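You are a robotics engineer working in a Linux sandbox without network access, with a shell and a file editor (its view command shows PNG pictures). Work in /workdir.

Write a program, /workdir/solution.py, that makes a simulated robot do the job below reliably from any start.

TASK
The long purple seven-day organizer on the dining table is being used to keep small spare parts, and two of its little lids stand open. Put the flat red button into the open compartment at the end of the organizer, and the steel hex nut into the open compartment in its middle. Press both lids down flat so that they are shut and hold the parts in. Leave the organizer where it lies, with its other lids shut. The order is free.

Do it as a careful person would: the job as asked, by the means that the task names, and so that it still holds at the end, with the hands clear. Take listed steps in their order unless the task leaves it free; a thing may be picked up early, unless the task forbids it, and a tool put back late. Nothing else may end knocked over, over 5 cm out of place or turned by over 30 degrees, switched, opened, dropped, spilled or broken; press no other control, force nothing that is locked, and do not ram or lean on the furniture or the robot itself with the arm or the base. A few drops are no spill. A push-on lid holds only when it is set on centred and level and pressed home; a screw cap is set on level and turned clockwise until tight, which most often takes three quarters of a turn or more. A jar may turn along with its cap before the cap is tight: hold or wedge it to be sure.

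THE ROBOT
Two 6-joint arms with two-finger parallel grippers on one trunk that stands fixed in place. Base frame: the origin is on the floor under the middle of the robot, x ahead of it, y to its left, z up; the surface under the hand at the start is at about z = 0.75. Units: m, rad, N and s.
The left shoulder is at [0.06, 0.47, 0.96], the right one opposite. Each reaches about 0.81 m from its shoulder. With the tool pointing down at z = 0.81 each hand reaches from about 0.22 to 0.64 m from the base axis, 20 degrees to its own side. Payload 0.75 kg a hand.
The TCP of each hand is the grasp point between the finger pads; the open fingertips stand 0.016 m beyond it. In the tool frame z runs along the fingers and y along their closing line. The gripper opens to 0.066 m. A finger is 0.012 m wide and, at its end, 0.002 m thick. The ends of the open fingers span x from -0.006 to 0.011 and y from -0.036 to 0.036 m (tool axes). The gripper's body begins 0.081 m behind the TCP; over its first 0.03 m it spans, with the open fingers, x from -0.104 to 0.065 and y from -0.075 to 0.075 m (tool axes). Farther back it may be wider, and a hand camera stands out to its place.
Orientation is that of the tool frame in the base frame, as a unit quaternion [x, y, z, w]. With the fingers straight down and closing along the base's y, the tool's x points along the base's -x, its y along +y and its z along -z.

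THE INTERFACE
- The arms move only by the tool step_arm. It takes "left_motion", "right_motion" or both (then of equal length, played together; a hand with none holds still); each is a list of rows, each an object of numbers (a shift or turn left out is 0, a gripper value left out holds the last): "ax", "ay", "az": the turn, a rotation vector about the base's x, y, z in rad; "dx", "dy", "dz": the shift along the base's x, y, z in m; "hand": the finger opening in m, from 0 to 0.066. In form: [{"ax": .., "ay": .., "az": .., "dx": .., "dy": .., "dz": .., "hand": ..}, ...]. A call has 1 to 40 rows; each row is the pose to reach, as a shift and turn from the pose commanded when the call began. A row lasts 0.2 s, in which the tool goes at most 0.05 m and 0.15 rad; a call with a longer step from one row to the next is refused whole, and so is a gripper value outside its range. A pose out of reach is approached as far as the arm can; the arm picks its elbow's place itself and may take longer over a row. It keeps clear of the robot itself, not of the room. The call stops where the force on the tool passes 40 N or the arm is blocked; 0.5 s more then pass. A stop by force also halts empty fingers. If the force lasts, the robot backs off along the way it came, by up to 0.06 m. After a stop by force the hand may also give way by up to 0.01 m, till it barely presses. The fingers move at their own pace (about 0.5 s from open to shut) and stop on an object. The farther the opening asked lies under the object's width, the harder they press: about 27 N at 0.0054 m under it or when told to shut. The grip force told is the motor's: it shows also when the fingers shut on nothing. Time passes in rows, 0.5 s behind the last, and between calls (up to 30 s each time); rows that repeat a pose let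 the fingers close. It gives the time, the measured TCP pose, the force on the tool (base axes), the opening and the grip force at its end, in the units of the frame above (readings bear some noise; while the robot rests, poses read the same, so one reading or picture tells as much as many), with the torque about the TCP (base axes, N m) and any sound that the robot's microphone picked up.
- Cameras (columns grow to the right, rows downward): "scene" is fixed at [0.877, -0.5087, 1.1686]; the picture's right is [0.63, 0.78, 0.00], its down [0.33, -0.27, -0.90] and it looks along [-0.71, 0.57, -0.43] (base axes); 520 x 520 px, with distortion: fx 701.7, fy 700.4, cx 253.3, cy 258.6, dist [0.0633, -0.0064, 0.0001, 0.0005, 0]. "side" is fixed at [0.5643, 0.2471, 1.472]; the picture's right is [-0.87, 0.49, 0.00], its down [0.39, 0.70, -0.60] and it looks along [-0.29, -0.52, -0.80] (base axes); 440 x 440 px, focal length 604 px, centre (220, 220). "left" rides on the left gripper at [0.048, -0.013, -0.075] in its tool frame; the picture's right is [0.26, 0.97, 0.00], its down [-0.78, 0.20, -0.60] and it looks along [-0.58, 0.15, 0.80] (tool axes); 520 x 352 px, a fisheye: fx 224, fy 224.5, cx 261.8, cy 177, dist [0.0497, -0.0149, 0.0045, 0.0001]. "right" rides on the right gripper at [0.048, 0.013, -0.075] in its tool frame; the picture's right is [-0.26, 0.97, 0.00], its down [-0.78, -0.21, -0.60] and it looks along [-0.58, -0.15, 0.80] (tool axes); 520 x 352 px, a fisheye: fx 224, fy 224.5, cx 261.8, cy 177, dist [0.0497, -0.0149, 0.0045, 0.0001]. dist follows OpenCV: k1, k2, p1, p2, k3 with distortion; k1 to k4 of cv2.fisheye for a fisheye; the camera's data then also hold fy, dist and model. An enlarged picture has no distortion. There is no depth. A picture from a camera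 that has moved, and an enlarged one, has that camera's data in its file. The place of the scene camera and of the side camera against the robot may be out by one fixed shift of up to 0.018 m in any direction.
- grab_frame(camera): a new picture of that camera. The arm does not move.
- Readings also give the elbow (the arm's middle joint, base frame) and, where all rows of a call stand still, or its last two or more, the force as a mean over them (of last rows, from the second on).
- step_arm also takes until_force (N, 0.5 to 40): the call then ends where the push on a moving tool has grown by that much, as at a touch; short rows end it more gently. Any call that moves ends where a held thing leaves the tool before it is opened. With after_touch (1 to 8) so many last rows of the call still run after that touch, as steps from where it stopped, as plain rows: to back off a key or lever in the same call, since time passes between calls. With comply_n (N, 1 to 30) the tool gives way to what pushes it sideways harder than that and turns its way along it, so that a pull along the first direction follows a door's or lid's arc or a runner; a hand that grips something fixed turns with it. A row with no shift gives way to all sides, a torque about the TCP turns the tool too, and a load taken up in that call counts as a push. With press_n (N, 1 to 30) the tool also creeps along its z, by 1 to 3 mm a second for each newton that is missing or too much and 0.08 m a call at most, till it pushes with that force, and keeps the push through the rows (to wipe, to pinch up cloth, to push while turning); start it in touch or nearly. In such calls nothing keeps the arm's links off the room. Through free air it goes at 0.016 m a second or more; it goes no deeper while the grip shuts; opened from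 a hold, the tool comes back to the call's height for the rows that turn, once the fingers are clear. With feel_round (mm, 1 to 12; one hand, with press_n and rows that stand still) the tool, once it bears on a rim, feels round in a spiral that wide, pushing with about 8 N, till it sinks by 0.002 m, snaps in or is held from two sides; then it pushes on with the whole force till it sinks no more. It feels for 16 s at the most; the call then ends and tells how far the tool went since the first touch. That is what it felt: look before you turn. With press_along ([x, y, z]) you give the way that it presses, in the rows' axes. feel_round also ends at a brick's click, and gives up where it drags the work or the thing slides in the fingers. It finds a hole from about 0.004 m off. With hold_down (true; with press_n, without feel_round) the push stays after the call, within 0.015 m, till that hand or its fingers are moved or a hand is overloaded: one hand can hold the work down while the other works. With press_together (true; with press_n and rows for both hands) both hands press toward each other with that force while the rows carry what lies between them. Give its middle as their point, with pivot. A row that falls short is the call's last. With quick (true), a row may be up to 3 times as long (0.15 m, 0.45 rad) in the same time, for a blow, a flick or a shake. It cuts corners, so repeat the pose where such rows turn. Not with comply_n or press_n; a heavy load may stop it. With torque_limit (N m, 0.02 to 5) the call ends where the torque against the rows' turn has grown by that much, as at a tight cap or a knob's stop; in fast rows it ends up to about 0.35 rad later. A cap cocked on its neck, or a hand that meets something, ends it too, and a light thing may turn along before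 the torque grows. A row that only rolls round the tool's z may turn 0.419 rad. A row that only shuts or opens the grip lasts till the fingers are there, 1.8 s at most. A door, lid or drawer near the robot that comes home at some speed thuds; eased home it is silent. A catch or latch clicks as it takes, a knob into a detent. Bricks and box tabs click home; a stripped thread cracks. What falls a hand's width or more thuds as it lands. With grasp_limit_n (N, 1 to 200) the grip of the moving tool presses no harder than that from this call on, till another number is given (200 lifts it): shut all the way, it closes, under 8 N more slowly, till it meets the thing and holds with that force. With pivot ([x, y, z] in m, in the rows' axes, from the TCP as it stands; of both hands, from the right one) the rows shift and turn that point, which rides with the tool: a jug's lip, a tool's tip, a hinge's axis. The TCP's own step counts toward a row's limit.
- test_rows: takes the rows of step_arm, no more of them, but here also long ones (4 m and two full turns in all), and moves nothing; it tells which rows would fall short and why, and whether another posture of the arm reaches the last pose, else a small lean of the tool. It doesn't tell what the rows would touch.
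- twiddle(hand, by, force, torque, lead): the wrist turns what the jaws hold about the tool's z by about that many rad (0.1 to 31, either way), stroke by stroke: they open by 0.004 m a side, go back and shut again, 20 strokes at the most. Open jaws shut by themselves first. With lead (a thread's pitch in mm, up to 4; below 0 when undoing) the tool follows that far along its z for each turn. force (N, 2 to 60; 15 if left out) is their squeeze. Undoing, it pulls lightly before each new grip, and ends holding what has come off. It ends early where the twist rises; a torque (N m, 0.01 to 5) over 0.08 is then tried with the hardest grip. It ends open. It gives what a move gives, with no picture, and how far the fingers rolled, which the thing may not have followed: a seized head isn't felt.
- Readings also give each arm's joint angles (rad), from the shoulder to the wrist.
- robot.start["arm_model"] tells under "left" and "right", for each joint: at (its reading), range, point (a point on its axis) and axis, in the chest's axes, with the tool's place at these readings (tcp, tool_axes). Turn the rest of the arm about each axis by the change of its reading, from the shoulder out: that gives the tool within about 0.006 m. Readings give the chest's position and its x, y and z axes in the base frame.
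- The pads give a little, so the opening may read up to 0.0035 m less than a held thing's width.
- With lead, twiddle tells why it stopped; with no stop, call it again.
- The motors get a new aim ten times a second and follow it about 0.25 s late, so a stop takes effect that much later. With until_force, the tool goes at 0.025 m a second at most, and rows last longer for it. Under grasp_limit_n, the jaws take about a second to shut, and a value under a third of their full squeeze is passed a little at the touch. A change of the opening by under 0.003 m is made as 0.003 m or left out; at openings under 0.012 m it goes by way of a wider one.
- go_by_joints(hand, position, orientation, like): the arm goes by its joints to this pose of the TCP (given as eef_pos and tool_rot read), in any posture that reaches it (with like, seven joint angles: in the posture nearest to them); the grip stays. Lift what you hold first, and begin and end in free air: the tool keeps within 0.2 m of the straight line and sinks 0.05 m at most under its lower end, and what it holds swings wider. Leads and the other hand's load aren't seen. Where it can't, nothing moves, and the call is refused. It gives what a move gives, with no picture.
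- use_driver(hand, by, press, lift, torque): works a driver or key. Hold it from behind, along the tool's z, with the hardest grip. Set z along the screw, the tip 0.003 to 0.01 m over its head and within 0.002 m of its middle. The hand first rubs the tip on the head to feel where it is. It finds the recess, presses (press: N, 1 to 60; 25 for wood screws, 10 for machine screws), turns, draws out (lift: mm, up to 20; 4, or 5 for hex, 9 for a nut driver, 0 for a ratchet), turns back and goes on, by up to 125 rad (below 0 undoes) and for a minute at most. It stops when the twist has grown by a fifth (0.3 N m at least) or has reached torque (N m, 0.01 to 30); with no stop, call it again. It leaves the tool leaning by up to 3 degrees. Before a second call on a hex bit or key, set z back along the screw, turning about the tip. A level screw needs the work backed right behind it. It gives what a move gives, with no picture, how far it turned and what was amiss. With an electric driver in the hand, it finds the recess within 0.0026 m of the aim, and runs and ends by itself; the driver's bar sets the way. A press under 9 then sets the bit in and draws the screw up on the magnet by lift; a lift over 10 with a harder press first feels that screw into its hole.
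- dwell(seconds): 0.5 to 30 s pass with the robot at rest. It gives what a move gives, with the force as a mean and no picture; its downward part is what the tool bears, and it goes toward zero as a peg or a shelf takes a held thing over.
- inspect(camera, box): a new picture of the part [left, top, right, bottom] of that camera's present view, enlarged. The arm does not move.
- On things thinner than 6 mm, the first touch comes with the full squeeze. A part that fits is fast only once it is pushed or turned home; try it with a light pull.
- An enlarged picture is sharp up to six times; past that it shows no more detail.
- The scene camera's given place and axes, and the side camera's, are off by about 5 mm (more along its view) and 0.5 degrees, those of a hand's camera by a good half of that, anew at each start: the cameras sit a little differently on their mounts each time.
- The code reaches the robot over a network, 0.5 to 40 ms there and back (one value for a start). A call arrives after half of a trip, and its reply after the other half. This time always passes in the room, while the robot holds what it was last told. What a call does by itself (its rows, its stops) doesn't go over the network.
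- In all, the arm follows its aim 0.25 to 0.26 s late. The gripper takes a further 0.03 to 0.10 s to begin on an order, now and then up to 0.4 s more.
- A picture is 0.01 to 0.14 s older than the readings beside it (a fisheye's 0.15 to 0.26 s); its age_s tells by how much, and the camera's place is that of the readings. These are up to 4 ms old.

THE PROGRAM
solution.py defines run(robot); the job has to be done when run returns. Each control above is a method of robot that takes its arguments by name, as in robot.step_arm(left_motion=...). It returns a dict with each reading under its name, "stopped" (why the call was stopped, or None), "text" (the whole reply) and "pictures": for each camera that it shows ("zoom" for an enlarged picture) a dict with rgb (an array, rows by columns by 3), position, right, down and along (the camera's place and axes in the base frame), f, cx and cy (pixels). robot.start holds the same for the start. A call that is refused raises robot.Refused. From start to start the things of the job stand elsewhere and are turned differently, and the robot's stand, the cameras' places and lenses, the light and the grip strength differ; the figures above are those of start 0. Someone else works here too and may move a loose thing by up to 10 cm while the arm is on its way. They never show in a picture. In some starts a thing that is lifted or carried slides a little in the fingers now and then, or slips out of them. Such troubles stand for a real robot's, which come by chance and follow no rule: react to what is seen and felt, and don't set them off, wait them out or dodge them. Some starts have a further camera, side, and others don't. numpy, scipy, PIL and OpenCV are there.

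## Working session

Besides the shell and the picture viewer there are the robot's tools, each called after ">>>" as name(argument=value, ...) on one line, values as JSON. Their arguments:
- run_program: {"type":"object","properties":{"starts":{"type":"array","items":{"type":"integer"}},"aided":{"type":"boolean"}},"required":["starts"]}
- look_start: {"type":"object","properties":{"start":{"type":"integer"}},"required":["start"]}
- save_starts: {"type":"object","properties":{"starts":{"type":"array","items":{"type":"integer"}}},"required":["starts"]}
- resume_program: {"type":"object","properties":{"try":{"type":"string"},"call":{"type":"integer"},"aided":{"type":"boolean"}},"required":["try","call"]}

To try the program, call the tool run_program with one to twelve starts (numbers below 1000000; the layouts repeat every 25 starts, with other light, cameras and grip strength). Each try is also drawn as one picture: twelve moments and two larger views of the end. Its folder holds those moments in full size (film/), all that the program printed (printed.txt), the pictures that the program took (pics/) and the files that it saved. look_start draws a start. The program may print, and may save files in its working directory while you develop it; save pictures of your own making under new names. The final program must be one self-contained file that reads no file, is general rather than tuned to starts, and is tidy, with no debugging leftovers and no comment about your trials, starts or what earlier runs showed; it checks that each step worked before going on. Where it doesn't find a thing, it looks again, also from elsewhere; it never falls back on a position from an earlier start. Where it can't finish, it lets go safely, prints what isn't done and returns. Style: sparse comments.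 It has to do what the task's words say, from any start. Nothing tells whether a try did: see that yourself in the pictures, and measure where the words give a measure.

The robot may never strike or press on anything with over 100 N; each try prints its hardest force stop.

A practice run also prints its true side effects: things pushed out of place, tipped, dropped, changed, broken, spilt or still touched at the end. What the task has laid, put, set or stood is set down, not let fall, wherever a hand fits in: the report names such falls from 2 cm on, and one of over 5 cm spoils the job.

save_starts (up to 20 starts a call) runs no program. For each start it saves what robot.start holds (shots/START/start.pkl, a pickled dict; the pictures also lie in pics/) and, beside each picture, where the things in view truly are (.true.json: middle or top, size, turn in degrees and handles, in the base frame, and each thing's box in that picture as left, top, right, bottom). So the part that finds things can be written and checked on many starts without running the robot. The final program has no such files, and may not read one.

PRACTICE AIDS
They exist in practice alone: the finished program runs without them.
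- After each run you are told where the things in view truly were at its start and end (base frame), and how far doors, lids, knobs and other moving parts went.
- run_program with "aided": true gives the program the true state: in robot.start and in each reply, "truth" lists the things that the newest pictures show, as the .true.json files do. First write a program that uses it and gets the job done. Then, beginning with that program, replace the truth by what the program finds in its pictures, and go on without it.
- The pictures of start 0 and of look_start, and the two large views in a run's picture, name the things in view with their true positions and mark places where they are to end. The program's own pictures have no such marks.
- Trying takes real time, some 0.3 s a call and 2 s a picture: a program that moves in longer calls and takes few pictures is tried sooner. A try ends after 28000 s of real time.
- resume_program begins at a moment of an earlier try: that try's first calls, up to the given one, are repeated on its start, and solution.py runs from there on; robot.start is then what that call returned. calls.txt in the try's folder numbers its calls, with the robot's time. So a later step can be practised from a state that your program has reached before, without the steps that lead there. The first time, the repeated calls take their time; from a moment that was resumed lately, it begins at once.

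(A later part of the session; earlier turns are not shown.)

View /tmp/f3.png

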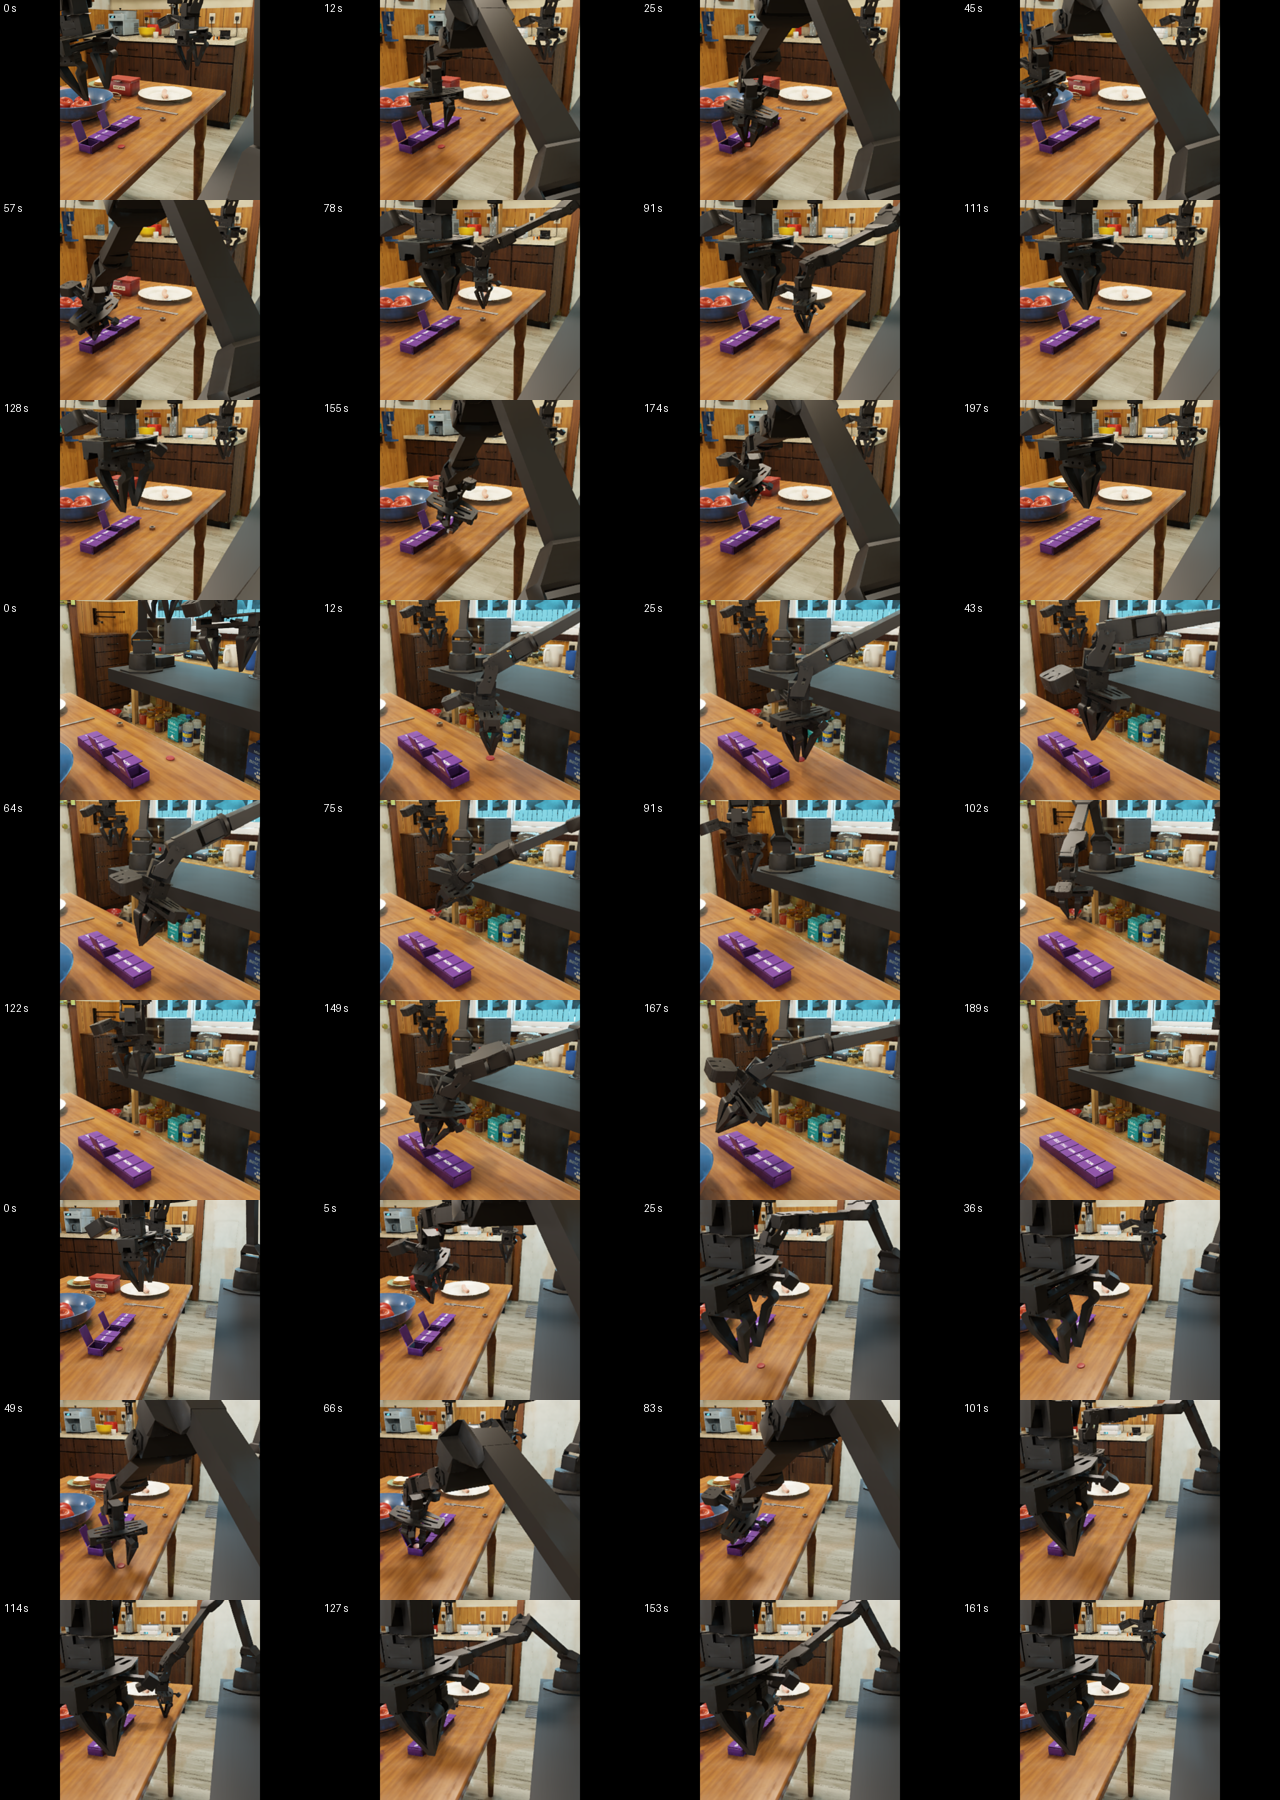

